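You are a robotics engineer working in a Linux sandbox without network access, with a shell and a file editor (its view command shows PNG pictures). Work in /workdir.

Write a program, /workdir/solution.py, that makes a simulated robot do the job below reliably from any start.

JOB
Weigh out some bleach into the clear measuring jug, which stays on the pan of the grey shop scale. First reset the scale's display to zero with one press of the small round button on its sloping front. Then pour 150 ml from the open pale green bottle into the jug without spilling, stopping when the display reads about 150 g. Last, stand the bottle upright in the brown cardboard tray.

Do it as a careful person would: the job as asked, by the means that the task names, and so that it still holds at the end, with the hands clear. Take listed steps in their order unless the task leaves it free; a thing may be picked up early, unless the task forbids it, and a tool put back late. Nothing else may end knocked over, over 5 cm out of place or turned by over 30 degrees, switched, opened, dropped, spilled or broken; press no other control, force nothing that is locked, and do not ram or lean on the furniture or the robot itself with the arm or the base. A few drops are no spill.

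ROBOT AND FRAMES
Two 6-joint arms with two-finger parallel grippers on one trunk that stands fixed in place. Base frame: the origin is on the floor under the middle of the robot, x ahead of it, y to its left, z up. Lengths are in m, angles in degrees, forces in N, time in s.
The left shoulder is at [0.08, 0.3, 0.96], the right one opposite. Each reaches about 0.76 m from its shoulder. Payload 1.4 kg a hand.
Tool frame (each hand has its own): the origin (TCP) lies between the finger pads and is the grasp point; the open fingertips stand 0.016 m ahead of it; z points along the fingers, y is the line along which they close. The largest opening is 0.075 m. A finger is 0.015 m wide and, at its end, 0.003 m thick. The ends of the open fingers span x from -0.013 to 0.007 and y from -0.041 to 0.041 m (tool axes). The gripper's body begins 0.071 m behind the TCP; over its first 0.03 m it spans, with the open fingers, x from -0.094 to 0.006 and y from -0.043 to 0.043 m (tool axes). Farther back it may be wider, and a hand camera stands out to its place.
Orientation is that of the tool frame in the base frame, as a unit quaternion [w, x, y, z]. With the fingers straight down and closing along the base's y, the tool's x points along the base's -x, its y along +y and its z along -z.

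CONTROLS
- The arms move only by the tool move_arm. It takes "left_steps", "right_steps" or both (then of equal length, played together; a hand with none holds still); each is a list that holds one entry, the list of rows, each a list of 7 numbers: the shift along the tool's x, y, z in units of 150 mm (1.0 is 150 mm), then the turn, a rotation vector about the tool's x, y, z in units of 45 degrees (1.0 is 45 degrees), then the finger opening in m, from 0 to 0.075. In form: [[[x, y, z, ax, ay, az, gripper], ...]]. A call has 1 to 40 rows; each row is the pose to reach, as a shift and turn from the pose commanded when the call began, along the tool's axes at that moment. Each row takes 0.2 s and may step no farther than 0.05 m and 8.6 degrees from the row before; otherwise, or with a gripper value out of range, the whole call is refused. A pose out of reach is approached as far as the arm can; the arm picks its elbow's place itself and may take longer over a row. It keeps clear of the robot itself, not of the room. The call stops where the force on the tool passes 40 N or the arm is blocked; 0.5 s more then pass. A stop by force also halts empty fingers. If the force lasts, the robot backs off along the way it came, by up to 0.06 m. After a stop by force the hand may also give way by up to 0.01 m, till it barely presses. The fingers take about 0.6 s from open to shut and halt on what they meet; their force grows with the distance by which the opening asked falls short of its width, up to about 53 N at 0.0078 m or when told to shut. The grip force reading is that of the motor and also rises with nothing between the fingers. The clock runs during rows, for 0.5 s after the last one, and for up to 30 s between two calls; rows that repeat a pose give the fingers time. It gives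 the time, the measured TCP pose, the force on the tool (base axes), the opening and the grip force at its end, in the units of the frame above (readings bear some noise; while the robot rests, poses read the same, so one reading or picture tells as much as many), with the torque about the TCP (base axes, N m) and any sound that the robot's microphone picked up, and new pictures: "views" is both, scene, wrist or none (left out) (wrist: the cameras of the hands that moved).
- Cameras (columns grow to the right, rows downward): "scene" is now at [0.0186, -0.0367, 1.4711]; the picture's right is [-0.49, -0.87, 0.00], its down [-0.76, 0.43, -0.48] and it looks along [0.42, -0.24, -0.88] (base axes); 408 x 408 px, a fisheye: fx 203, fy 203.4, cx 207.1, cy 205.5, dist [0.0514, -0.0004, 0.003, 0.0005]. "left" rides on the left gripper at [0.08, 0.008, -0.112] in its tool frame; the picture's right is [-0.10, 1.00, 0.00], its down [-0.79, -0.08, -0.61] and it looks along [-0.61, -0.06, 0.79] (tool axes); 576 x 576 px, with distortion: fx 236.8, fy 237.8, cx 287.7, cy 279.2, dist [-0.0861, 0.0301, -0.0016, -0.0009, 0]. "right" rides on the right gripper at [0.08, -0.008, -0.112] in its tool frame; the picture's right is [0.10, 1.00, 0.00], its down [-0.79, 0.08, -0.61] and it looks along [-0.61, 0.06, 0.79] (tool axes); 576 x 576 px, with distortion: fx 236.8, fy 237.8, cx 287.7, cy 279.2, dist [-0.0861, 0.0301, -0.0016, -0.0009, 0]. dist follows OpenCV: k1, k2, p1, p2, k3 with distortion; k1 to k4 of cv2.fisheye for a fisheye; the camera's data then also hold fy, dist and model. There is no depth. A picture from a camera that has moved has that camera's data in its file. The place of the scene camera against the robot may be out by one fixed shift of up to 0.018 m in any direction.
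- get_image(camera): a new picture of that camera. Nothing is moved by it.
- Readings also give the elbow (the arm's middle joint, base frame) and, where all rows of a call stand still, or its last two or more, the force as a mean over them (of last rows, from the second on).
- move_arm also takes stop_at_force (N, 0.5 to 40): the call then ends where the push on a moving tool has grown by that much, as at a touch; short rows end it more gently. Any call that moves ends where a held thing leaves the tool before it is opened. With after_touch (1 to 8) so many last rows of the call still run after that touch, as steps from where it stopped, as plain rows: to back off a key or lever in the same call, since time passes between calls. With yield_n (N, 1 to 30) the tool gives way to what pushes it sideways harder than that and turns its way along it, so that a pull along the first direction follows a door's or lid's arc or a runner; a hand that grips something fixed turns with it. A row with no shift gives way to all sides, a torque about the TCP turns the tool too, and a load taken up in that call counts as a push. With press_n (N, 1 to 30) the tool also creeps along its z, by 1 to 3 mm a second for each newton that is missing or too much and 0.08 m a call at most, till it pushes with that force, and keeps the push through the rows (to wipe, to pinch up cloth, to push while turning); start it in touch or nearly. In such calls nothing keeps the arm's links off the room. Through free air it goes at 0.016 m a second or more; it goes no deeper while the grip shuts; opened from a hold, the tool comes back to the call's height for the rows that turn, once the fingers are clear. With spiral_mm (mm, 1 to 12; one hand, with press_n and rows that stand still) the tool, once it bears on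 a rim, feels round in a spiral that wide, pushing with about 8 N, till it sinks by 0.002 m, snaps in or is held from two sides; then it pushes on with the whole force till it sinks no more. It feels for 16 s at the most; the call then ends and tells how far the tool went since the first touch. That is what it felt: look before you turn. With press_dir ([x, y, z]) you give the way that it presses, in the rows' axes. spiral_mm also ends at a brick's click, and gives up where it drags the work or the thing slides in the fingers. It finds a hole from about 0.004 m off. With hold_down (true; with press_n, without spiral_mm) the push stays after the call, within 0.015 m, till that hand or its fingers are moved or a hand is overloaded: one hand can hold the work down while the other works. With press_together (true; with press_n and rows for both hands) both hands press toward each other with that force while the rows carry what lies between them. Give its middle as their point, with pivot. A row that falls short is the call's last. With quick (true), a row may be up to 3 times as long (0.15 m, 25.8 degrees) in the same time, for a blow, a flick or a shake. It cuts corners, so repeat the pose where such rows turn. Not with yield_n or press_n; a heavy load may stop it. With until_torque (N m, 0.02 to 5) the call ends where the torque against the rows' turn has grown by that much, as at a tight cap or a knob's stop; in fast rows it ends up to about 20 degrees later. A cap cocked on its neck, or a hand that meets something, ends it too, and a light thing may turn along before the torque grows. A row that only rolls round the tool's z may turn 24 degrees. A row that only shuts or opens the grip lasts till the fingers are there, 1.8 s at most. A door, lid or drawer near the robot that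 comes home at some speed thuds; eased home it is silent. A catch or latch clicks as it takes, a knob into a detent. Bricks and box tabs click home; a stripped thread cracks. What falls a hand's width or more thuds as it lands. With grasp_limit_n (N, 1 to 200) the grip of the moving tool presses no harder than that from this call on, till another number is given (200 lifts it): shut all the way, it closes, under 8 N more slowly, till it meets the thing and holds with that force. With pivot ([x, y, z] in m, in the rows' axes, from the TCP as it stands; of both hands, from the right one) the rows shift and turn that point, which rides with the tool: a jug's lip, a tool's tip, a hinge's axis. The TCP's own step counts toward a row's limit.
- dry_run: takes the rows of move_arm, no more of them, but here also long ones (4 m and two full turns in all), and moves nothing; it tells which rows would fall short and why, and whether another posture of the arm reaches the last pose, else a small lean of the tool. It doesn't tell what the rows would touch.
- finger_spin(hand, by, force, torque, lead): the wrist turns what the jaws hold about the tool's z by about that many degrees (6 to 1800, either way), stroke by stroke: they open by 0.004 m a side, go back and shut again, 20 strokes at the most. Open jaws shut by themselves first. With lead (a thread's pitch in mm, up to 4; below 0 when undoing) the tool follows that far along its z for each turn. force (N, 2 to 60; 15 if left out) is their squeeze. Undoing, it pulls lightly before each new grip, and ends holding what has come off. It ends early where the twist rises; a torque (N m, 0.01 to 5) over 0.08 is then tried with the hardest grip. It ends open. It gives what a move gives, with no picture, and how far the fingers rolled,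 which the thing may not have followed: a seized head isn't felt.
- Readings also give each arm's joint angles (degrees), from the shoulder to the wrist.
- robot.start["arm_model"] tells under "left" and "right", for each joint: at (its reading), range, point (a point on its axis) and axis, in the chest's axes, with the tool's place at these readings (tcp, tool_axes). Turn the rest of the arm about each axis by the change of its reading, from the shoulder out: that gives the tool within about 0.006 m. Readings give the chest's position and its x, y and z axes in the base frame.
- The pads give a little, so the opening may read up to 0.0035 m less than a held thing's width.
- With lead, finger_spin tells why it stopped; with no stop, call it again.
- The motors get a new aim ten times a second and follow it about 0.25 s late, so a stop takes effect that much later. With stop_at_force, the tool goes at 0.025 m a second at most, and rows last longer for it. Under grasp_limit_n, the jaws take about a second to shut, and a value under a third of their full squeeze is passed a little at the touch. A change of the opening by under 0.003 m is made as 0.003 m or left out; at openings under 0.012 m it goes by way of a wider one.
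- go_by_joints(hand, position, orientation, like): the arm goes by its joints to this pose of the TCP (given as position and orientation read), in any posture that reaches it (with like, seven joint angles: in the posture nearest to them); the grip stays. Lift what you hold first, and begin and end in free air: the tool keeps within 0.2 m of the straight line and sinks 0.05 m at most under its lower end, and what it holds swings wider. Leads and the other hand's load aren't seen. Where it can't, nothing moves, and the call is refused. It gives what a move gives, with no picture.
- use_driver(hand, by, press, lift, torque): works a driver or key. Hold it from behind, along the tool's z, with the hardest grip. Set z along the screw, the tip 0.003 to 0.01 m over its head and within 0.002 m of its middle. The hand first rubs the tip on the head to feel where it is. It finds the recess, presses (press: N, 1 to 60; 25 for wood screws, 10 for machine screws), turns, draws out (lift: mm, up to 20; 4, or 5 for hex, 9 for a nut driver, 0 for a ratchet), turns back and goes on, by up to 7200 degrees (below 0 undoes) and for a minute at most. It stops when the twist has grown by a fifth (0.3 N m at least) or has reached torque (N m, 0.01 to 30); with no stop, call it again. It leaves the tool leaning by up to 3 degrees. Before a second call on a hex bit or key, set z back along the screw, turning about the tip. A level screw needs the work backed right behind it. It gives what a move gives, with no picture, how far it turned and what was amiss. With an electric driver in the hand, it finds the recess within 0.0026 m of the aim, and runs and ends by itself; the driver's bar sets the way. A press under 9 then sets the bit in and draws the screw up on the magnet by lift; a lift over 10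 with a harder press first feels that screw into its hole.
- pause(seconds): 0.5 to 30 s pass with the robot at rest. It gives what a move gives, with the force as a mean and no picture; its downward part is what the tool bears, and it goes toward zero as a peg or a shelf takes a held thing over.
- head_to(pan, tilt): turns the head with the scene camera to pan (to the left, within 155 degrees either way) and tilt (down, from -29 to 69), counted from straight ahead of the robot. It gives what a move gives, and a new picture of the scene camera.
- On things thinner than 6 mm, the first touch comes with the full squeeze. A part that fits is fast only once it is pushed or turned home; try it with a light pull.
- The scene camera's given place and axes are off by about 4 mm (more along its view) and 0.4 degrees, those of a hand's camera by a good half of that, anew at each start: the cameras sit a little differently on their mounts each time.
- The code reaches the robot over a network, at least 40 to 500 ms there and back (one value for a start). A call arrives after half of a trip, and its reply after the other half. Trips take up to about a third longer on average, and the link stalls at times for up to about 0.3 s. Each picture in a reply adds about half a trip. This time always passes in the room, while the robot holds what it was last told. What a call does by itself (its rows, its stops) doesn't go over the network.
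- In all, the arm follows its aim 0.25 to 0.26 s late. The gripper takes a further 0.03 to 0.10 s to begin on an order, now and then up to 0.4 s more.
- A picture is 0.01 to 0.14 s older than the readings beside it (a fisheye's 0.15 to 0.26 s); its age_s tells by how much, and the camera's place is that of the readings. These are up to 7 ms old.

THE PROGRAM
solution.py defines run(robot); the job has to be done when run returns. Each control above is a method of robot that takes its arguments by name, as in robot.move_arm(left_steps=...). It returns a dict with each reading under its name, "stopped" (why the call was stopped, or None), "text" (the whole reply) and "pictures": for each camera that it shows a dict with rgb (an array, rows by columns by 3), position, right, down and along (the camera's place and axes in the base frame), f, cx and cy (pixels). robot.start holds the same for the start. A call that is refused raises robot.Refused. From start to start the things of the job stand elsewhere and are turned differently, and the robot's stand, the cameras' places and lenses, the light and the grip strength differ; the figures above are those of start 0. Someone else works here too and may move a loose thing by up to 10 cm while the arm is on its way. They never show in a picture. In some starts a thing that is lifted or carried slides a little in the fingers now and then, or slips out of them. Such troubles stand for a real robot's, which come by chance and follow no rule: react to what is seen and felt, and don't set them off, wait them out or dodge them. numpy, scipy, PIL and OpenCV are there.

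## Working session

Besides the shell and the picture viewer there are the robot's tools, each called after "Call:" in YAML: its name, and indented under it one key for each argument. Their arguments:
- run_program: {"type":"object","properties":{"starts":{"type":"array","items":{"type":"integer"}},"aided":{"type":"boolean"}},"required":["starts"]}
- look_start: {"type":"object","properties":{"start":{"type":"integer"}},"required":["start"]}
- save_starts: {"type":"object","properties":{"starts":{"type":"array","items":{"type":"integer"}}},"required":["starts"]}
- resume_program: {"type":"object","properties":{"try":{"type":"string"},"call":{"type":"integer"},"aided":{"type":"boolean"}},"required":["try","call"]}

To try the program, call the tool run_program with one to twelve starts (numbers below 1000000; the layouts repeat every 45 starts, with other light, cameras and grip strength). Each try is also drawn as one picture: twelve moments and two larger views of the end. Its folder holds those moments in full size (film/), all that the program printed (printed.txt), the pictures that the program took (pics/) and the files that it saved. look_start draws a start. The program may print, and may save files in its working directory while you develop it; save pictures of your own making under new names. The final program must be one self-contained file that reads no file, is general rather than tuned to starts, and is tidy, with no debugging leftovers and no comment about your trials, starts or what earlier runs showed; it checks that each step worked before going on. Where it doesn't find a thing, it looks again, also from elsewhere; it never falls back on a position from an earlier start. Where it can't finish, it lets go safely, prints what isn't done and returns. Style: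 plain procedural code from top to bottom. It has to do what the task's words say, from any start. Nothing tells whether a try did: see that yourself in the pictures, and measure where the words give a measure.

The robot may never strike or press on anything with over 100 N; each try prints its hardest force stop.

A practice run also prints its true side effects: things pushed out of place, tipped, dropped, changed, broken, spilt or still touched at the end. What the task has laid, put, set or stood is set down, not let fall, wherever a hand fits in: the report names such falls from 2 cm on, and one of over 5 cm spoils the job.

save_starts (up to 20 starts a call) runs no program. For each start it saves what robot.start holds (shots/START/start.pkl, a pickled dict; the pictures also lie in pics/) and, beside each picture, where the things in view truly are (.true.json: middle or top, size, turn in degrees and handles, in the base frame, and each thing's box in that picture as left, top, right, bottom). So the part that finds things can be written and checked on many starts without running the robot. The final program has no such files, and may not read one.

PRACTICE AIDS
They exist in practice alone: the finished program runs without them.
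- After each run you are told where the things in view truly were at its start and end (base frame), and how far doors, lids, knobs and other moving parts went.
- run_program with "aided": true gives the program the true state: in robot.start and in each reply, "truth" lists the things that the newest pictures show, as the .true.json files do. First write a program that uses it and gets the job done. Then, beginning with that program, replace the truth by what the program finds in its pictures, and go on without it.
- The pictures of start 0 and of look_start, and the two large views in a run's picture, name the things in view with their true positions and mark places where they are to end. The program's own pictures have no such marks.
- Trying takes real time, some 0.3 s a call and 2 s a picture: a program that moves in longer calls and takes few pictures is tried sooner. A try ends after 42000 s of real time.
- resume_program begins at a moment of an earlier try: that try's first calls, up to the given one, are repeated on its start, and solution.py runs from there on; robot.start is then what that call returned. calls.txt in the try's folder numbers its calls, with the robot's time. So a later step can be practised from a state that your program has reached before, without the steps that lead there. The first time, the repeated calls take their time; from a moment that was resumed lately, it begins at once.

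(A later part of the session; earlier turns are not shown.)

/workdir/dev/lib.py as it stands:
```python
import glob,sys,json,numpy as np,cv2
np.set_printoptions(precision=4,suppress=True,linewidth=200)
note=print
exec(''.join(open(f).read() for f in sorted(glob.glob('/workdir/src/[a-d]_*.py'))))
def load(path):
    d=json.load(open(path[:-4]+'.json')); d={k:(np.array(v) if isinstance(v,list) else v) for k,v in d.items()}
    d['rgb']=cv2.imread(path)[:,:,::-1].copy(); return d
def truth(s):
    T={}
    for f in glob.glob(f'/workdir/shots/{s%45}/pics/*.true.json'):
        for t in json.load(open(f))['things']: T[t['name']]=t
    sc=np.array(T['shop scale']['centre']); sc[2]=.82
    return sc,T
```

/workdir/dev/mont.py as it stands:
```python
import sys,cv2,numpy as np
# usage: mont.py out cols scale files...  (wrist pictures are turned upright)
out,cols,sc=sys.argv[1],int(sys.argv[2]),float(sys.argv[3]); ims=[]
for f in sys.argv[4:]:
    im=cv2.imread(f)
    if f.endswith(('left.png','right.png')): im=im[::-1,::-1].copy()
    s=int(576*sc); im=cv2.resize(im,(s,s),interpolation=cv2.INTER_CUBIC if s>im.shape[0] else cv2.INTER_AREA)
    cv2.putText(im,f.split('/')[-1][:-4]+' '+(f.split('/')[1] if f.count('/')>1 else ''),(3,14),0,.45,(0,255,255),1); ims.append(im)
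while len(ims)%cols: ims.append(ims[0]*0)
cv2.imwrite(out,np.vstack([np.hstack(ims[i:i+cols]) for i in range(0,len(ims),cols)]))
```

Call:
run_program:
  starts: [0,3,5,7,8,14,18,20,21,25]
  aided: true

```text
start 0: the program ran to its end; ended at 266 s after 237 calls; force stops 0; side effects: none; picture: runs/014_start0/film.png
truly, at the start (base frame, m): yellow-stickered bleach bottle middle [0.729, 0.174, 0.92], turned 111.0 degrees; measuring jug middle [0.675, -0.1, 0.997], turned 0.0 degrees; bleach tray middle [0.683, -0.47, 0.85], turned -179.0 degrees; shop scale middle [0.69, -0.1, 1.03], turned -90.0 degrees
truly, at the end (base frame, m): yellow-stickered bleach bottle middle [0.722, -0.454, 0.924], turned 47.0 degrees; measuring jug middle [0.675, -0.1, 0.997], turned 0.0 degrees; tray top [0.683, -0.47, 0.824], turned -179.0 degrees; bleach tray middle [0.683, -0.47, 0.85], turned -179.0 degrees
truly, parts that move: shop scale tare button slides from 0 (shut) to 2 (open) mm: -0 at the start, -0 to 1.4 on the way, -0 at the end
The display shows 150 g.
The job is done.
GRIP left 0.0612 | STALL left [ 0.006 -0.002 -0.014] | GRIP right 0.0612 | WEIGHED 140 | WEIGHED 150 | STALL right [ 0.001 -0.002 -0.001] | INSIDE 0.09

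start 3: the program ran to its end; ended at 243 s after 209 calls; force stops 0; side effects: none; picture: runs/014_start3/film.png
truly, at the start (base frame, m): shop scale tare button middle [0.496, -0.11, 0.884], slid to -0.0 (shut 0.0, open 0.002); yellow-stickered bleach bottle middle [0.582, 0.165, 0.92], turned -82.0 degrees; measuring jug middle [0.625, -0.05, 0.997], turned 0.0 degrees; bleach tray middle [0.649, -0.454, 0.85], turned -169.0 degrees; shop scale middle [0.64, -0.05, 1.03], turned -90.0 degrees
truly, at the end (base frame, m): yellow-stickered bleach bottle middle [0.695, -0.448, 0.924], turned -142.0 degrees; measuring jug middle [0.625, -0.05, 0.997], turned 0.0 degrees; tray top [0.649, -0.454, 0.824], turned -169.0 degrees; bleach tray middle [0.649, -0.454, 0.85], turned -169.0 degrees
truly, parts that move: shop scale tare button slides from 0 (shut) to 2 (open) mm: -0 at the start, -0 to 1.6 on the way, -0 at the end
The display shows 150 g.
The job is done.
GRIP left 0.0596 | STALL left [ 0.008 -0.002 -0.004] | GRIP right 0.061 | WEIGHED 145 | WEIGHED 150 | STALL right [-0.    -0.001  0.002] | INSIDE 0.09

start 5: the program ran to its end; ended at 266 s after 206 calls; force stops 0; side effects: none; picture: runs/014_start5/film.png
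truly, at the start (base frame, m): shop scale tare button middle [0.546, -0.06, 0.884], slid to -0.0 (shut 0.0, open 0.002); yellow-stickered bleach bottle middle [0.717, 0.233, 0.92], turned 95.0 degrees; measuring jug middle [0.675, 0.0, 0.997], turned 0.0 degrees; bleach tray middle [0.703, -0.468, 0.85], turned -113.0 degrees; shop scale middle [0.69, 0.0, 1.03], turned -90.0 degrees
truly, at the end (base frame, m): yellow-stickered bleach bottle middle [0.66, -0.511, 0.924], turned 23.0 degrees; measuring jug middle [0.675, 0.0, 0.997], turned 0.0 degrees; tray top [0.703, -0.468, 0.824], turned -113.0 degrees; bleach tray middle [0.703, -0.468, 0.85], turned -113.0 degrees
truly, parts that move: shop scale tare button slides from 0 (shut) to 2 (open) mm: -0 at the start, -0 to 1.2 on the way, -0 at the end
The display shows 150 g.
The job is done.
GRIP left 0.0609 | STALL left [ 0.003 -0.    -0.002] | GRIP right 0.0618 | WEIGHED 150 | STALL right [ 0.001 -0.002 -0.001] | INSIDE 0.083

start 7: the program ran to its end; ended at 205 s after 160 calls; force stops 0; side effects: none; picture: runs/014_start7/film.png
truly, at the start (base frame, m): shop scale tare button middle [0.496, -0.11, 0.884], slid to -0.0 (shut 0.0, open 0.002); yellow-stickered bleach bottle middle [0.511, 0.193, 0.92], turned -59.0 degrees; measuring jug middle [0.625, -0.05, 0.997], turned 0.0 degrees; bleach tray middle [0.694, -0.468, 0.85], turned 159.0 degrees; shop scale middle [0.64, -0.05, 1.03], turned -90.0 degrees
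truly, at the end (base frame, m): yellow-stickered bleach bottle middle [0.73, -0.493, 0.924], turned -126.0 degrees; measuring jug middle [0.625, -0.05, 0.997], turned 0.0 degrees; tray top [0.694, -0.468, 0.824], turned 159.0 degrees; bleach tray middle [0.694, -0.468, 0.85], turned 159.0 degrees
truly, parts that move: shop scale tare button slides from 0 (shut) to 2 (open) mm: -0 at the start, -0 to 1.5 on the way, -0 at the end
The display shows 150 g.
The job is done.
GRIP right 0.0598 | WEIGHED 150 | STALL right [ 0.001 -0.     0.001] | INSIDE 0.089

start 8: the program ran to its end; ended at 251 s after 197 calls; force stops 0; side effects: none; picture: runs/014_start8/film.png
truly, at the start (base frame, m): shop scale tare button middle [0.546, -0.06, 0.884], slid to -0.0 (shut 0.0, open 0.002); yellow-stickered bleach bottle middle [0.641, 0.303, 0.92], turned 148.0 degrees; measuring jug middle [0.675, 0.0, 0.997], turned 0.0 degrees; bleach tray middle [0.786, -0.405, 0.85], turned -71.0 degrees; shop scale middle [0.69, 0.0, 1.03], turned -90.0 degrees
truly, at the end (base frame, m): yellow-stickered bleach bottle middle [0.721, -0.332, 0.924], turned 94.0 degrees; measuring jug middle [0.675, 0.0, 0.997], turned 0.0 degrees; tray top [0.786, -0.405, 0.824], turned -71.0 degrees
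truly, parts that move: shop scale tare button slides from 0 (shut) to 2 (open) mm: -0 at the start, -0 to 0.8 on the way, -0 at the end
The display shows 155 g.
Stopping, since the tray is not to be seen.
Not done: standing the bottle in the tray.
GRIP left 0.0611 | STALL left [0.005 0.004 0.032] | GRIP right 0.0614 | WEIGHED 155 | STALL right [ 0.    -0.001 -0.004]

start 14: the program ran to its end; ended at 242 s after 194 calls; force stops 0; side effects: none; picture: runs/014_start14/film.png
truly, at the start (base frame, m): yellow-stickered bleach bottle middle [0.578, 0.193, 0.92], turned -105.0 degrees; measuring jug middle [0.625, -0.1, 0.997], turned 0.0 degrees; bleach tray middle [0.601, -0.525, 0.85], turned 88.0 degrees; shop scale middle [0.64, -0.1, 1.03], turned -90.0 degrees; bleach cap middle [0.8, 0.17, 0.83], turned 0.0 degrees
truly, at the end (base frame, m): yellow-stickered bleach bottle middle [0.595, -0.475, 0.924], turned -164.0 degrees; measuring jug middle [0.625, -0.1, 0.997], turned 0.0 degrees; tray top [0.601, -0.525, 0.824], turned 87.0 degrees; bleach tray middle [0.601, -0.525, 0.85], turned 87.0 degrees
truly, parts that move: shop scale tare button slides from 0 (shut) to 2 (open) mm: -0 at the start, -0 to 2 on the way, -0 at the end
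The display shows 150 g.
The job is done.
GRIP left 0.0611 | STALL left [ 0.004 -0.     0.017] | GRIP right 0.0598 | WEIGHED 150 | STALL right [ 0.003 -0.002  0.006] | INSIDE 0.097

start 18: the program ran to its end; ended at 262 s after 243 calls; force stops 0; side effects: none; picture: runs/014_start18/film.png
truly, at the start (base frame, m): shop scale tare button middle [0.496, -0.06, 0.884], slid to -0.0 (shut 0.0, open 0.002); yellow-stickered bleach bottle middle [0.502, 0.318, 0.92], turned -169.0 degrees; measuring jug middle [0.625, 0.0, 0.997], turned 0.0 degrees; tray top [0.701, -0.391, 0.824], turned -77.0 degrees; bleach tray middle [0.701, -0.391, 0.85], turned -77.0 degrees; shop scale middle [0.64, 0.0, 1.03], turned -90.0 degrees; right grey cupboard door middle [0.457, -0.399, 0.451], turned to 0.0 degrees (shut 0.0, open 108.0)
truly, at the end (base frame, m): yellow-stickered bleach bottle middle [0.64, -0.306, 0.924], turned 173.0 degrees; measuring jug middle [0.625, 0.0, 0.997], turned 0.0 degrees; tray top [0.701, -0.391, 0.824], turned -77.0 degrees; bleach tray middle [0.701, -0.391, 0.85], turned -77.0 degrees
truly, parts that move: shop scale tare button slides from 0 (shut) to 2 (open) mm: -0 at the start, -0 to 1.5 on the way, -0 at the end; right grey cupboard door turns from 0 (shut) to 108 (open) degrees: 0 at the start, 0 to 0 on the way, 0 at the end
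The display shows 150 g.
The job is done.
GRIP left 0.0591 | STALL left [ 0.005 -0.001 -0.001] | GRIP right 0.0597 | WEIGHED 140 | WEIGHED 150 | STALL right [ 0.001 -0.002  0.002] | INSIDE 0.058

start 20: the program ran to its end; ended at 231 s after 205 calls; force stops 0; side effects: none; picture: runs/014_start20/film.png
truly, at the start (base frame, m): shop scale tare button middle [0.496, -0.01, 0.884], slid to -0.0 (shut 0.0, open 0.002); yellow-stickered bleach bottle middle [0.545, 0.363, 0.92], turned -142.0 degrees; measuring jug middle [0.625, 0.05, 0.997], turned 0.0 degrees; tray top [0.647, -0.369, 0.824], turned 141.0 degrees; bleach tray middle [0.647, -0.369, 0.85], turned 141.0 degrees; shop scale middle [0.64, 0.05, 1.03], turned -90.0 degrees; right grey cupboard door middle [0.457, -0.349, 0.451], turned to 0.0 degrees (shut 0.0, open 108.0)
truly, at the end (base frame, m): yellow-stickered bleach bottle middle [0.661, -0.403, 0.924], turned 136.0 degrees; measuring jug middle [0.625, 0.05, 0.997], turned 0.0 degrees; tray top [0.647, -0.369, 0.824], turned 141.0 degrees; bleach tray middle [0.647, -0.369, 0.85], turned 141.0 degrees
truly, parts that move: shop scale tare button slides from 0 (shut) to 2 (open) mm: -0 at the start, -0 to 2 on the way, -0 at the end; right grey cupboard door turns from 0 (shut) to 108 (open) degrees: 0 at the start, 0 to 0 on the way, 0 at the end
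The display shows 155 g.
The job is done.
GRIP left 0.0585 | STALL left [ 0.005  0.001 -0.001] | GRIP right 0.0584 | WEIGHED 155 | STALL right [ 0.002 -0.003 -0.002] | INSIDE 0.081

start 21: the program ran to its end; ended at 237 s after 197 calls; force stops 0; side effects: none; picture: runs/014_start21/film.png
truly, at the start (base frame, m): yellow-stickered bleach bottle middle [0.53, 0.133, 0.92], turned 122.0 degrees; measuring jug middle [0.625, -0.1, 0.997], turned 0.0 degrees; shop scale middle [0.64, -0.1, 1.03], turned -90.0 degrees; bleach tray middle [0.696, -0.547, 0.85], turned 90.0 degrees; bleach cap middle [0.8, 0.17, 0.83], turned 0.0 degrees
truly, at the end (base frame, m): yellow-stickered bleach bottle middle [0.675, -0.486, 0.924], turned 64.0 degrees; measuring jug middle [0.625, -0.1, 0.997], turned 0.0 degrees; tray top [0.696, -0.547, 0.824], turned 90.0 degrees; bleach tray middle [0.696, -0.547, 0.85], turned 90.0 degrees
truly, parts that move: shop scale tare button slides from 0 (shut) to 2 (open) mm: -0 at the start, -0 to 1.5 on the way, -0 at the end
The display shows 150 g.
The job is done.
GRIP left 0.0604 | STALL left [ 0.005 -0.002 -0.001] | GRIP right 0.0596 | WEIGHED 150 | STALL right [ 0.    -0.001  0.003] | INSIDE 0.085

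start 25: the program ran to its end; ended at 242 s after 204 calls; force stops 0; side effects: none; picture: runs/014_start25/film.png
truly, at the start (base frame, m): shop scale tare button middle [0.496, -0.11, 0.884], slid to -0.0 (shut 0.0, open 0.002); yellow-stickered bleach bottle middle [0.582, 0.235, 0.92], turned -51.0 degrees; measuring jug middle [0.625, -0.05, 0.997], turned 0.0 degrees; bleach tray middle [0.586, -0.448, 0.85], turned -84.0 degrees; shop scale middle [0.64, -0.05, 1.03], turned -90.0 degrees
truly, at the end (base frame, m): yellow-stickered bleach bottle middle [0.572, -0.386, 0.924], turned -114.0 degrees; measuring jug middle [0.625, -0.05, 0.997], turned 0.0 degrees; tray top [0.586, -0.448, 0.824], turned -84.0 degrees; bleach tray middle [0.586, -0.448, 0.85], turned -84.0 degrees
truly, parts that move: shop scale tare button slides from 0 (shut) to 2 (open) mm: -0 at the start, -0 to 1.5 on the way, -0 at the end
The display shows 150 g.
The job is done.
GRIP left 0.0612 | STALL left [ 0.004 -0.001 -0.001] | GRIP right 0.0597 | WEIGHED 150 | STALL right [ 0.002 -0.001  0.002] | INSIDE 0.091
```

```bash
cd /workdir
python3 dev/mouth.py 014; for s in 0 3 5 7 8 14 18 20 21 25; do echo == $s; grep -E "^(BUTTON|WAIST|CLAMP|watch|tray|stray|bottle in)" runs/014_start$s/log.txt | cut -c1-80 | sed 's/array//' | tr '\n' ';'; echo; grep -E "^bottle \[" runs/014_start$s/log.txt | awk '{printf "%s ", $NF}'; echo;  grep -cE "^ALIGN" runs/014_start$s/log.txt; done
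```

```text
0 seen [  9. -22. 123.] true [ -8. -22. 120.] E [ 4. -4.] | pouring [-5. -7. 99.] [ -6.  -6. 112.]
14 seen [ 14. -20. 131.] true [-28. -51. 122.] E [ 29. -19.] | pouring [-11. -14.  96.] [ -8. -13. 101.]
18 seen [ 11. -23. 132.] true [ -1. -23. 125.] E [2. 4.] | pouring [-10. -15. 116.] [ -9. -14. 129.]
20 seen [ 18. -16. 125.] true [ 12. -16. 120.] E [1. 4.] | pouring [ 3. -2. 99.] [  1.  -5. 110.]
21 seen [ 11. -24. 122.] true [ -3. -19. 114.] E [-0.  4.] | pouring [-9. -9. 90.] [-8. -9. 94.]
25 seen [ 10. -21. 130.] true [  1. -18. 120.] E [-1.  2.] | pouring [-5. -6. 96.] [ -4.  -6. 103.]
3 seen [ 18. -21. 124.] true [ 18. -17. 116.] E [-2.  1.] | pouring [14. -7. 95.] [ 13.  -8. 108.]
5 seen [  9. -19. 129.] true [ 13.  -7. 123.] E [-8.  9.] | pouring [  1.  -2. 105.] [ -1.  -4. 115.]
7 seen [ 13. -16. 123.] true [ -2. -18. 117.] E [ 4. -2.] | pouring [-4. -5. 91.] [-4. -4. 91.]
8 seen [  8. -19. 125.] true [ 13. -10. 117.] E [-3.  8.] | pouring [  4.  -3. 109.] [  3.  -3. 112.]
== 0
watch swing [5.262 6.    2.588];BUTTON error [-0.01  -0.008 -0.004] gap -0.009000000000000003;bottle in scene [0.742 0.178 0.93 ] 0.58;WAIST [0.046 0.274 0.111];bottle in scene [0.558 0.12  0.93 ] 0.55;WAIST [-0.138  0.216  0.111];watch swing [5.406 6.    2.315];tray (([ 0.686, -0.466,  0.819]), 0) 0.89;stray cm2 0.0;stray cm2 0.0;bottle in scene [ 0.728 -0.456  0.93 ] 0.6;tray (([ 0.686, -0.466,  0.819]), 0) 0.65;
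0.84 0.93 0.93 0.88 0.62 0.76 0.95 0.95 0.83 0.67 
3
== 3
watch swing [3.636 6.    4.201];BUTTON error [-0.005  0.012  0.01 ] gap -0.015000000000000001;bottle in scene [0.588 0.155 0.925] 0.58;WAIST [-0.048  0.218  0.111];bottle in scene [0.504 0.153 0.925] 0.54;WAIST [-0.132  0.216  0.111];watch swing [3.74  6.    4.223];tray (([ 0.651, -0.468,  0.814]), 12) 0.89;stray cm2 0.0;stray cm2 0.0;bottle in scene [ 0.702 -0.467  0.925] 0.61;tray (([ 0.651, -0.468,  0.814]), 12) 0.69;
0.86 0.99 0.94 0.84 0.62 0.8 0.92 0.89 0.86 0.67 
3
== 5
watch swing [0.118 1.063 2.811];BUTTON error [ 0.006 -0.001  0.016] gap -0.012000000000000002;bottle in scene [0.71  0.237 0.927] 0.6;WAIST [0.034 0.234 0.111];bottle in scene [0.54  0.219 0.927] 0.57;WAIST [-0.136  0.216  0.111];watch swing [-0.097  0.877  3.188];tray (([ 0.691, -0.467,  0.816]), 66) 0.87;stray cm2 0.0;stray cm2 0.0;bottle in scene [ 0.652 -0.513  0.927] 0.56;tray (([ 0.691, -0.467,  0.816]), 66) 0.65;
0.91 0.98 0.93 0.88 0.67 0.85 0.91 0.91 0.85 0.64 
4
== 7
watch swing [3.643 5.147 0.709];BUTTON error [-0.007 -0.017 -0.01 ] gap -0.009000000000000003;bottle in scene [0.51  0.206 0.94 ] 0.56;WAIST [-0.128  0.242  0.111];watch swing [3.689 5.18  0.707];tray (([ 0.693, -0.456,  0.829]), 159) 0.92;stray cm2 5.2;stray cm2 0.0;bottle in scene [ 0.734 -0.484  0.94 ] 0.59;tray (([ 0.693, -0.456,  0.829]), 159) 0.74;
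0.89 0.98 0.97 0.83 0.68 
3
== 8
watch swing [4.635 6.    3.018];BUTTON error [0.002 0.006 0.   ] gap -0.006;bottle in scene [0.641 0.299 0.935] 0.62;WAIST [-0.044  0.302  0.111];bottle in scene [0.543 0.223 0.935] 0.58;WAIST [-0.142  0.226  0.111];CLAMP 0.003490980406856692;watch swing [4.783 6.    2.776];tray (([ 0.785, -0.408,  0.824]), 111) 0.9;stray cm2 0.0;stray cm2 0.0;bottle in scene [ 0.725 -0.341  0.935] 0.55;tray None 0.6;tray None 0.6;tray None 0.6;tray None 0.6;
0.76 0.93 0.93 0.89 0.66 0.9 0.98 0.93 0.8 0.59 
4
== 14
watch swing [1.014 1.523 0.496];BUTTON error [-0.014 -0.016  0.002] gap -0.012000000000000002;bottle in scene [0.587 0.205 0.93 ] 0.56;WAIST [-0.058  0.294  0.111];bottle in scene [0.513 0.131 0.93 ] 0.55;WAIST [-0.132  0.22   0.111];watch swing [0.965 1.553 0.852];tray (([ 0.61 , -0.519,  0.819]), 87) 0.94;stray cm2 0.0;stray cm2 0.0;bottle in scene [ 0.609 -0.473  0.93 ] 0.61;tray (([ 0.61 , -0.519,  0.819]), 87) 0.72;
0.84 0.95 0.89 0.81 0.61 0.89 0.93 0.89 0.91 0.68 
3
== 18
watch swing [1.409 2.8   2.908];BUTTON error [ 0.007 -0.004 -0.004] gap -0.012000000000000002;bottle in scene [0.489 0.324 0.939] 0.56;WAIST [-0.136  0.318  0.111];bottle in scene [0.495 0.222 0.939] 0.54;WAIST [-0.13   0.216  0.111];watch swing [1.081 2.403 3.184];tray (([ 0.69 , -0.384,  0.828]), 105) 0.9;stray cm2 0.0;stray cm2 0.0;bottle in scene [ 0.635 -0.304  0.939] 0.55;tray (([ 0.69 , -0.384,  0.828]), 105) 0.6;
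0.89 1.0 0.97 0.91 0.64 0.83 0.9 0.9 0.76 0.55 
4
== 20
watch swing [0.274 1.2   2.753];BUTTON error [-0.021  0.021  0.019] gap -0.018000000000000002;bottle in scene [0.557 0.357 0.931] 0.6;WAIST [-0.09   0.318  0.111];bottle in scene [0.513 0.259 0.931] 0.58;WAIST [-0.134  0.22   0.111];watch swing [0.532 1.466 2.381];tray (([ 0.662, -0.381,  0.82 ]), 141) 0.95;stray cm2 0.0;stray cm2 0.0;bottle in scene [ 0.679 -0.419  0.931] 0.62;tray (([ 0.662, -0.381,  0.82 ]), 141) 0.74;
0.91 0.97 0.95 0.88 0.62 0.82 0.91 0.88 0.88 0.67 
3
== 21
watch swing [0.283 0.734 1.169];BUTTON error [-0.015  0.003  0.015] gap -0.015000000000000001;bottle in scene [0.539 0.13  0.929] 0.53;WAIST [-0.104  0.232  0.111];bottle in scene [0.507 0.112 0.929] 0.5;WAIST [-0.136  0.214  0.111];watch swing [0.429 1.089 1.688];tray (([ 0.698, -0.552,  0.818]), 90) 0.82;stray cm2 0.0;stray cm2 0.0;bottle in scene [ 0.683 -0.494  0.929] 0.6;tray (([ 0.698, -0.552,  0.818]), 90) 0.65;
0.84 0.86 0.9 0.8 0.65 0.72 0.9 0.94 0.88 0.75 
3
== 25
watch swing [1.467 3.49  4.872];BUTTON error [ 0.006 -0.     0.006] gap -0.012000000000000002;bottle in scene [0.573 0.231 0.931] 0.55;WAIST [-0.054  0.286  0.111];bottle in scene [0.493 0.163 0.931] 0.52;WAIST [-0.134  0.218  0.111];watch swing [0.968 2.6   4.481];tray (([ 0.577, -0.455,  0.82 ]), 96) 0.91;stray cm2 0.0;stray cm2 0.0;bottle in scene [ 0.569 -0.397  0.931] 0.57;tray (([ 0.577, -0.455,  0.82 ]), 96) 0.68;
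0.9 0.97 0.9 0.82 0.59 0.81 0.91 0.89 0.83 0.51 
4
```

```bash
cd /workdir && for s in 0 3 5 7 8 14 18 20 21 25; do echo == $s; grep -E "^(POUR|WEIGHED)" runs/014_start$s/log.txt | grep -v " g 0 " | awk '/^POUR/{if(!t)t=$3; printf "%.0f:%.1f:%s ", $3-t,$5,$7} /^WEIGHED/{printf "[W %s] ",$2}'; echo; done
```

```text
== 0
0:87.2:20 1:87.9:35 2:88.5:45 3:89.0:60 4:89.5:70 5:90.1:85 6:90.7:95 7:91.2:110 8:91.5:130 10:91.5:140 [W 140] 19:89.0:145 20:89.2:145 21:89.3:145 22:89.4:145 23:89.5:145 24:89.6:145 25:89.7:145 26:89.9:145 27:90.0:145 28:90.1:145 29:90.2:145 30:90.3:150 [W 150] 
== 3
0:85.4:20 1:86.1:35 2:86.7:45 3:87.2:60 4:87.8:70 5:88.4:85 6:89.0:100 7:89.4:115 8:89.6:125 10:89.7:135 11:89.8:145 [W 145] 20:87.3:150 [W 150] 
== 5
0:89.0:30 1:89.7:50 3:90.3:65 4:91.0:85 5:91.7:105 7:92.0:120 8:92.2:130 9:92.3:140 11:92.3:145 [W 150] 
== 7
0:85.4:30 1:86.3:45 2:87.0:60 4:87.6:80 5:88.4:100 7:88.8:115 8:89.1:130 9:89.2:135 11:89.2:145 12:89.2:150 [W 150] 
== 8
0:83.6:10 1:84.3:30 2:85.0:45 4:85.6:55 5:86.2:70 6:86.8:85 7:87.5:100 8:88.0:115 10:88.3:125 11:88.4:135 12:88.5:140 13:88.5:150 [W 155] 
== 14
0:85.4:15 1:86.2:35 2:86.8:50 4:87.4:65 5:88.2:80 6:88.8:95 7:89.3:110 9:89.7:125 10:89.8:135 11:89.8:145 [W 150] 
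== 18
0:92.6:30 1:93.2:45 2:93.7:60 3:94.2:75 4:94.7:90 5:95.2:105 6:95.6:120 7:95.7:130 8:95.8:140 [W 140] 17:93.3:145 18:93.3:145 19:93.4:145 20:93.5:145 21:93.6:145 22:93.7:145 24:93.9:145 25:94.0:145 26:94.1:145 27:94.2:145 28:94.3:145 29:94.5:145 30:94.6:145 31:94.7:145 32:94.8:150 [W 150] 
== 20
0:89.0:20 1:89.6:40 2:90.2:50 3:90.6:65 4:91.1:80 5:91.7:90 6:92.2:100 7:92.6:115 8:92.9:125 9:93.0:140 10:93.0:150 [W 155] 
== 21
0:85.4:10 1:86.1:25 2:86.9:40 4:87.5:50 5:88.1:65 6:88.8:80 7:89.4:90 8:89.9:110 9:90.3:125 10:90.3:135 12:90.3:145 [W 150] 
== 25
0:89.0:20 1:89.7:40 2:90.3:60 3:90.8:70 4:91.4:85 6:92.0:100 7:92.5:110 8:92.8:125 9:92.9:135 10:92.9:145 [W 150] 
```

```bash
cd /workdir && cat > dev/inhand.py <<'E'
# bottle relative to the read hand while held: python3 dev/inhand.py RUN [start]
exec(open('/workdir/dev/lib.py').read())
import re,ast
for d in sorted(glob.glob(f'/workdir/runs/{sys.argv[1]}_start{sys.argv[2] if len(sys.argv)>2 else "*"}')):
    s=int(d.split('start')[1]); b=None; hand=None; others={}; pre=[]; rel=[]; ws=[]; maxF=0
    for l in open(d+'/log.txt').read().splitlines():
        m=re.match(r'\s+TRUTH (.*?) (\[.*?\]) tilt (\S+) yaw (\S+)',l)
        if m and 'bottle' in m[1]:
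            b=(np.array(ast.literal_eval(m[2])),float(m[3]),float(m[4]))
            if hand is None: pre.append((b[0].tolist(),b[1]))
        elif m: others.setdefault(m[1],[]).append(m[2])
        if l.startswith('GRIP'): hand=l.split()[1][0]
        if l.startswith('STALL'): rel.append(b and b[1])
        m=re.match(r'\d+ ([lr]) t (\S+) p \[(.*?)\] q (\[.*?\]).* F \[(.*?)\] w (\S+)(.*)',l)
        if m:
            if m[1]==hand and float(m[6])>.073: hand=None
            if m[1]==hand: ws.append(float(m[6]))
            if m[7].strip() and 'click' not in m[7]: print('   !!',l[:20],m[7])
    print(s,'lean at release',rel,'width',min(ws),max(ws),'moved others',{k:v for k,v in others.items() if len(v)>1},'free',pre)
E
python3 dev/inhand.py 014; sed -n '/^tray/,$p' runs/014_start14/log.txt | sed 's/ q \[[^]]*\]//; s/yellow-stickered bleach//; s/{.*//' | cut -c1-150
```

```text
0 lean at release [0.0, 2.0] width 0.0609 0.0612 moved others {} free [([0.729, 0.174, 0.92], 0.0), ([0.722, -0.454, 0.924], 0.0)]
14 lean at release [3.0, 5.0] width 0.0537 0.0615 moved others {} free [([0.578, 0.193, 0.92], 0.0), ([0.504, 0.121, 0.92], 0.0)]
18 lean at release [2.0, 4.0] width 0.0585 0.0606 moved others {} free [([0.502, 0.318, 0.92], 0.0), ([0.649, -0.307, 0.925], 1.0), ([0.64, -0.306, 0.924], 0.0)]
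20 lean at release [1.0, 4.0] width 0.0562 0.0584 moved others {} free [([0.545, 0.363, 0.92], 0.0), ([0.499, 0.267, 0.921], 1.0)]
21 lean at release [0.0, 1.0] width 0.0592 0.0604 moved others {} free [([0.53, 0.133, 0.92], 0.0)]
25 lean at release [0.0, 1.0] width 0.0593 0.0612 moved others {} free [([0.582, 0.235, 0.92], 0.0), ([0.504, 0.169, 0.92], 0.0), ([0.507, 0.167, 0.921], 0.0)]
3 lean at release [0.0, 2.0] width 0.0596 0.061 moved others {} free [([0.582, 0.165, 0.92], 0.0), ([0.498, 0.164, 0.921], 0.0), ([0.695, -0.448, 0.924], 0.0)]
5 lean at release [0.0, 2.0] width 0.0609 0.0618 moved others {} free [([0.717, 0.233, 0.92], 0.0)]
7 lean at release [3.0] width 0.0595 0.0602 moved others {} free [([0.511, 0.193, 0.92], 0.0)]
8 lean at release [2.0, 3.0] width 0.0599 0.0614 moved others {} free [([0.641, 0.303, 0.92], 0.0)]
tray (array([ 0.61 , -0.519,  0.819]), 87) 0.94
   TRUTH  bottle [0.599, -0.468, 1.024] tilt 7 yaw -163.0 
171 r t 209.6 p [ 0.583 -0.465  1.04 ] lag [ -2.   3. -29.] [ 1.9  4.7 -0.1] al [ 1. -4. 26. -1. -4.  0.] F [ 2.  0. -3.] w 0.0538  
stray cm2 0.0
   TRUTH  bottle [0.595, -0.468, 0.975] tilt 6 yaw -163.0 
173 r t 212.4 p [ 0.58  -0.464  0.99 ] lag [ -6.   4. -14.] [ 1.4  3.4 -0.2] al [ 1. -4. 26. -1. -4.  0.] F [-0. -0.  1.] w 0.0537  
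   TRUTH  bottle [0.596, -0.469, 0.959] tilt 7 yaw -163.0 
174 r t 213.5 p [ 0.581 -0.464  0.974] lag [ -8.   3. -19.] [ 1.8  3.9 -0.4] al [ 5. -4. 16. -1. -4.  0.] F [-2.  1. -2.] w 0.0537  
stray cm2 0.0
   TRUTH  bottle [0.599, -0.47, 0.956] tilt 6 yaw -164.0 
177 r t 215.2 p [ 0.584 -0.465  0.971] lag [ -5.   2. -15.] [ 1.5  3.3 -0.4] al [ 5. -4. 53. -1. -4.  0.] F [-0. -1.  0.] w 0.0537  
   TRUTH  bottle [0.599, -0.47, 0.947] tilt 7 yaw -163.0 
178 r t 216.3 p [ 0.583 -0.465  0.962] lag [ -5.   2. -15.] [ 1.6  3.5 -0.3] al [ 5. -4. 45. -1. -3.  0.] F [ 4. -1.  0.] w 0.0537  
   TRUTH  bottle [0.598, -0.47, 0.938] tilt 7 yaw -163.0 
179 r t 217.4 p [ 0.583 -0.465  0.954] lag [ -6.   3. -16.] [ 1.7  3.8 -0.3] al [ 5. -4. 37. -1. -3.  0.] F [-1. -0. -2.] w 0.0537  
   TRUTH  bottle [0.599, -0.47, 0.931] tilt 7 yaw -163.0 
180 r t 218.6 p [ 0.584 -0.466  0.946] lag [ -5.   2. -16.] [ 1.8  3.8 -0.3] al [ 5. -4. 29. -1. -4.  0.] F [ 5. -1.  0.] w 0.0537  
   TRUTH  bottle [0.599, -0.47, 0.927] tilt 6 yaw -163.0 
181 r t 219.6 p [ 0.584 -0.466  0.942] lag [ -5.   2. -12.] [ 1.6  3.4 -0.3] al [ 5. -4. 21. -1. -4.  0.] F [-0.  0.  1.] w 0.0537  
182 r t 220.8 p [ 0.585 -0.467  0.94 ] lag [-3. -0. -5.] [ 0.9  1.7 -0.4] al [ 4. -3. 13. -1. -3.  0.] F [-2.  2.  3.] w 0.0537  
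183 r t 221.8 p [ 0.585 -0.465  0.94 ] lag [-0.  0.  2.] [ 0.3  0.2 -0.3] al [ 2. -1.  5. -0. -1.  0.] F [-1. -1.  2.] w 0.0537  
184 r t 222.9 p [ 0.585 -0.465  0.94 ] lag [ 1. -1. 10.] [-0.3 -1.1 -0.3] al [ 0.  0. -3. -0. -0.  0.] F [-1.  0.  3.] w 0.0537  
   TRUTH  bottle [0.603, -0.471, 0.926] tilt 5 yaw -164.0 
185 r t 224.1 p [ 0.587 -0.466  0.939] lag [ 3. -2. 17.] [-0.6 -2.  -0.1] al [  0.   0. -11.  -0.  -0.   0.] F [-1.  0.  3.] w 0.0537  
STALL right [ 0.003 -0.002  0.006]
186 r t 225.3 p [ 0.588 -0.466  0.94 ] lag [ 2. -1.  5.] [-0.4 -1.3 -0.2] al [0. 0. 0. 0. 0. 0.] F [-1.  1. -2.] w 0.0537  
   TRUTH  bottle [0.596, -0.475, 0.925] tilt 1 yaw -162.0 
187 r t 227.3 p [ 0.587 -0.466  0.936] lag [-0. -0.  1.] [ 0.  -0.2 -0.5] al [0. 0. 0. 0. 0. 0.] F [-1.  0. -0.] w 0.0748  
188 r t 229.0 p [ 0.56  -0.461  0.934] lag [-2.  2. -9.] [ 0.6  0.7 -0.2] al [0. 0. 0. 0. 0. 0.] F [-0.  0. -3.] w 0.0747  
189 r t 230.7 p [ 0.52  -0.458  0.964] lag [3. 0. 0.] [-0.  -0.3 -0.4] al [0. 0. 0. 0. 0. 0.] F [ 4. -1. -1.] w 0.0747  
190 r t 232.2 p [ 0.468 -0.451  1.022] lag [ 1.  2. -7.] [ 0.4  0.7 -0.4] al [0. 0. 0. 0. 0. 0.] F [ 4.  0. -1.] w 0.0747  
191 r t 234.1 p [ 0.383 -0.5    1.095] lag [ 3.  0. -5.] [0.3 0.7 0.6] al [0. 0. 0. 0. 0. 0.] F [ 1.  1. -3.] w 0.0747  
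192 l t 239.0 p [0.332 0.45  1.083] lag [ 2. -0.  3.] [ 0.3 -0.6  0. ] al [0. 0. 0. 0. 0. 0.] F [-1. -1. -1.] w 0.075  
bottle in scene [ 0.609 -0.473  0.93 ] 0.61
tray (array([ 0.61 , -0.519,  0.819]), 87) 0.72
INSIDE 0.097
```

```bash
cd /workdir && python3 dev/mont.py tmp/a.png 3 0.9 $(ls runs/014_start8/pics/*_scene.png | tail -4 | head -1) $(ls runs/014_start18/pics/*_scene.png | tail -1) $(ls runs/014_start7/pics/*_scene.png | tail -4 | head -1) $(ls runs/014_start14/pics/*_right.png | tail -2) $(ls runs/014_start14/pics/*_scene.png | tail -3 | head -1)
```

```text
(no output)
```

View /workdir/tmp/a.png

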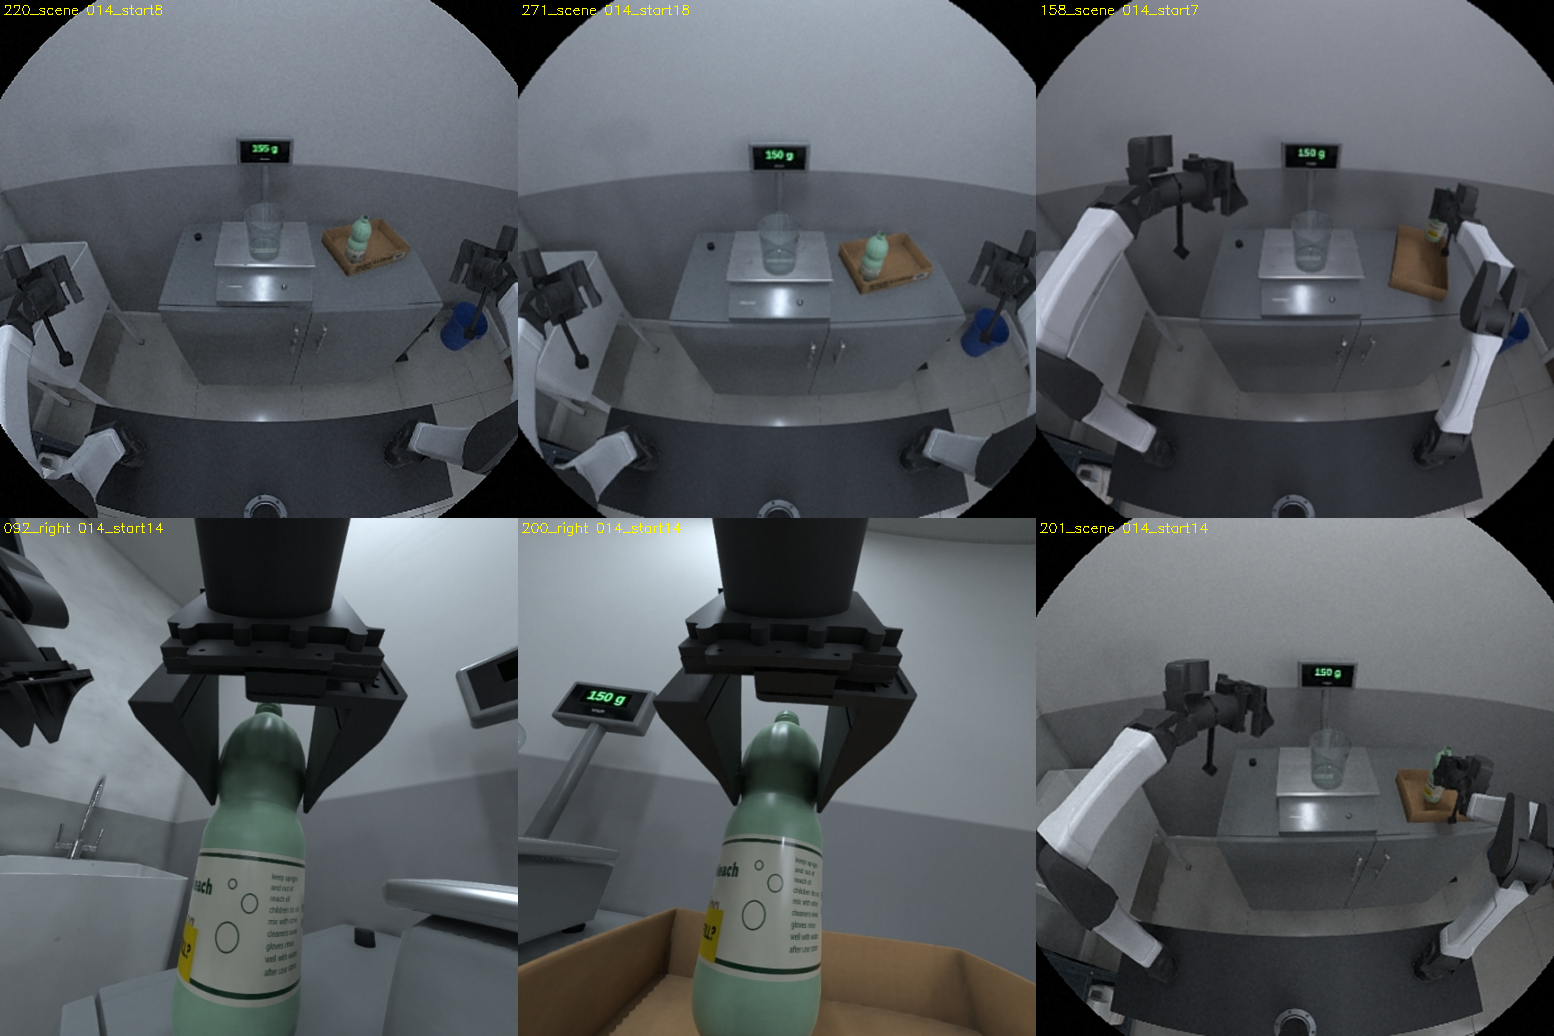

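```bash
cd /workdir && for s in 14 20 18 25 21; do echo == $s; sed -n '/^GRIP/,$p' runs/014_start$s/log.txt | awk '/^(GRIP|ALIGN|WEIGHED|STALL|tray)/{printf "[%s] ",$1} /^POUR/{r=$5} /^[0-9]+ [lr] t/{for(i=1;i<=NF;i++) if($i=="w") w=$(i+1); if(w<.073 && (w-l>.00025||l-w>.00025)){printf "%s@%s(%s):%s ",$1,$4,r,w; l=w}}'; echo; done; sed -n '/^GRIP right/,/^jug/p' runs/014_start14/log.txt | sed '/^jug/q' | sed 's/ q \[[^]]*\]//; s/yellow-stickered bleach//; s/{.*//' | cut -c1-150
```

```text
== 14
[GRIP] 40@57.6():0.0615 [STALL] 73@99.7():0.0598 [GRIP] [ALIGN] [ALIGN] [ALIGN] [WEIGHED] 168@204.8(89.78):0.0578 [tray] 171@209.6(89.78):0.0538 [STALL] [tray] 
== 20
[GRIP] 42@54.2():0.0584 [STALL] [GRIP] 90@123.2():0.0575 [ALIGN] [ALIGN] [ALIGN] [WEIGHED] [tray] 183@203.1(92.98):0.0562 [STALL] [tray] 
== 18
[GRIP] 41@54.4():0.0591 45@58.4():0.0588 50@63.4():0.0585 [STALL] 76@96.5():0.0597 [GRIP] 77@100.0():0.0606 89@125.0():0.06 [ALIGN] [ALIGN] [ALIGN] [ALIGN] 108@150.6():0.0597 110@151.6():0.06 158@177.2(93.19):0.0597 [WEIGHED] 209@208.5(94.8):0.0591 [WEIGHED] [tray] [STALL] [tray] 
== 25
[GRIP] 42@57.6():0.0612 [STALL] 77@100.4():0.0597 [GRIP] [ALIGN] [ALIGN] [ALIGN] [ALIGN] [WEIGHED] 174@195.9(92.94):0.0593 [tray] [STALL] [tray] 
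== 21
[GRIP] 41@57.4():0.0604 [STALL] 76@99.3():0.0596 [GRIP] [ALIGN] [ALIGN] [ALIGN] 143@170.6(85.4):0.0592 [WEIGHED] [tray] [STALL] [tray] 
GRIP right 0.0598
   TRUTH  bottle [0.496, 0.11, 0.925] tilt 7 yaw -117.0 
74 r t 103.4 p [0.491 0.102 0.949] lag [ -9.  -9. -53.] [-5.7  6.  -0.2] al [ 0. -2. 35.  3. -3. -0.] F [ 0. -0. -6.] w 0.06  
   TRUTH  bottle [0.505, 0.12, 0.949] tilt 3 yaw -117.0 
75 r t 104.9 p [0.5   0.111 0.972] lag [ -9. -10. -45.] [-5.2  5.9 -0.4] al [ 8.  8. 51.  6. -6.  0.] F [-3. -3. -3.] w 0.06  
   TRUTH  bottle [0.481, 0.124, 1.021] tilt 4 yaw -116.0 
77 r t 107.1 p [0.475 0.116 1.046] lag [ -3.  -5. -57.] [-6.1  5.9  0.2] al [ 8.  8. 51.  6. -6.  0.] F [-0. -1. -7.] w 0.06  
   TRUTH  bottle [0.45, -0.092, 1.103] tilt 4 yaw -133.0 
78 r t 111.0 p [ 0.441 -0.1    1.122] lag [ -3.   0. -38.] [-3.2  6.4  0.1] al [ 8.  8. 51.  6. -6.  0.] F [ 5.  3. -2.] w 0.06  
   TRUTH  bottle [0.444, -0.101, 1.089] tilt 3 yaw -133.0 
79 r t 112.3 p [ 0.435 -0.108  1.108] lag [ -3.   0. -40.] [-3.3  7.2  0.2] al [ 3.  1. 39.  3. -6.  0.] F [ 4.  3. -1.] w 0.06  
   TRUTH  bottle [0.445, -0.286, 1.095] tilt 3 yaw -159.0 
80 r t 115.4 p [ 0.435 -0.288  1.114] lag [ -4.   1. -35.] [-0.7  6.9  0. ] al [ 3.  1. 39.  3. -6.  0.] F [ 2.  1. -2.] w 0.06  
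   TRUTH  bottle [0.444, -0.289, 1.088] tilt 3 yaw -159.0 
81 r t 116.3 p [ 0.434 -0.289  1.106] lag [ -5.  -0. -38.] [ 0.4  7.8 -0.1] al [ 4. -0. 35.  1. -7.  0.] F [-1.  1. -4.] w 0.06  
82 r t 117.2 p [ 0.435 -0.289  1.108] lag [ -5.  -1. -39.] [ 0.1  7.8 -0.1] al [ 5.  0. 38. -0. -8.  0.] F [-1. -0. -5.] w 0.06  
83 l t 122.2 p [0.525 0.082 1.209] lag [-1.  1.  0.] [-0.2  0.3  0.2] al [0. 0. 0. 0. 0. 0.] F [-5.  2. -5.] w 0.075  
watch swing [0.965 1.553 0.852]
85 l t 123.8 p [0.527 0.083 1.206] lag [-1.  1.  1.] [-0.4 -0.2 -0. ] al [0. 0. 0. 0. 0. 0.] F [-4.  2. -4.] w 0.075  
   TRUTH  bottle [0.686, -0.315, 1.11] tilt 47 yaw -153.0 
86 r t 129.0 p [ 0.672 -0.303  1.12 ] lag [ -2.   3. -50.] [ 1.7  8.5 -0.1] al [ 5.  0. 38. -0. -8.  0.] F [-4. -1. -4.] w 0.06  
   TRUTH  bottle [0.687, -0.317, 1.114] tilt 48 yaw -153.0 
87 r t 130.1 p [ 0.673 -0.305  1.125] lag [  2.   3. -57.] [ 1.4  9.1 -0. ] al [ 2. -2. 49. -2. -8.  0.] F [ 3. -0. -5.] w 0.06  
jug [-0.002  0.002  0.   ] 0.96
```

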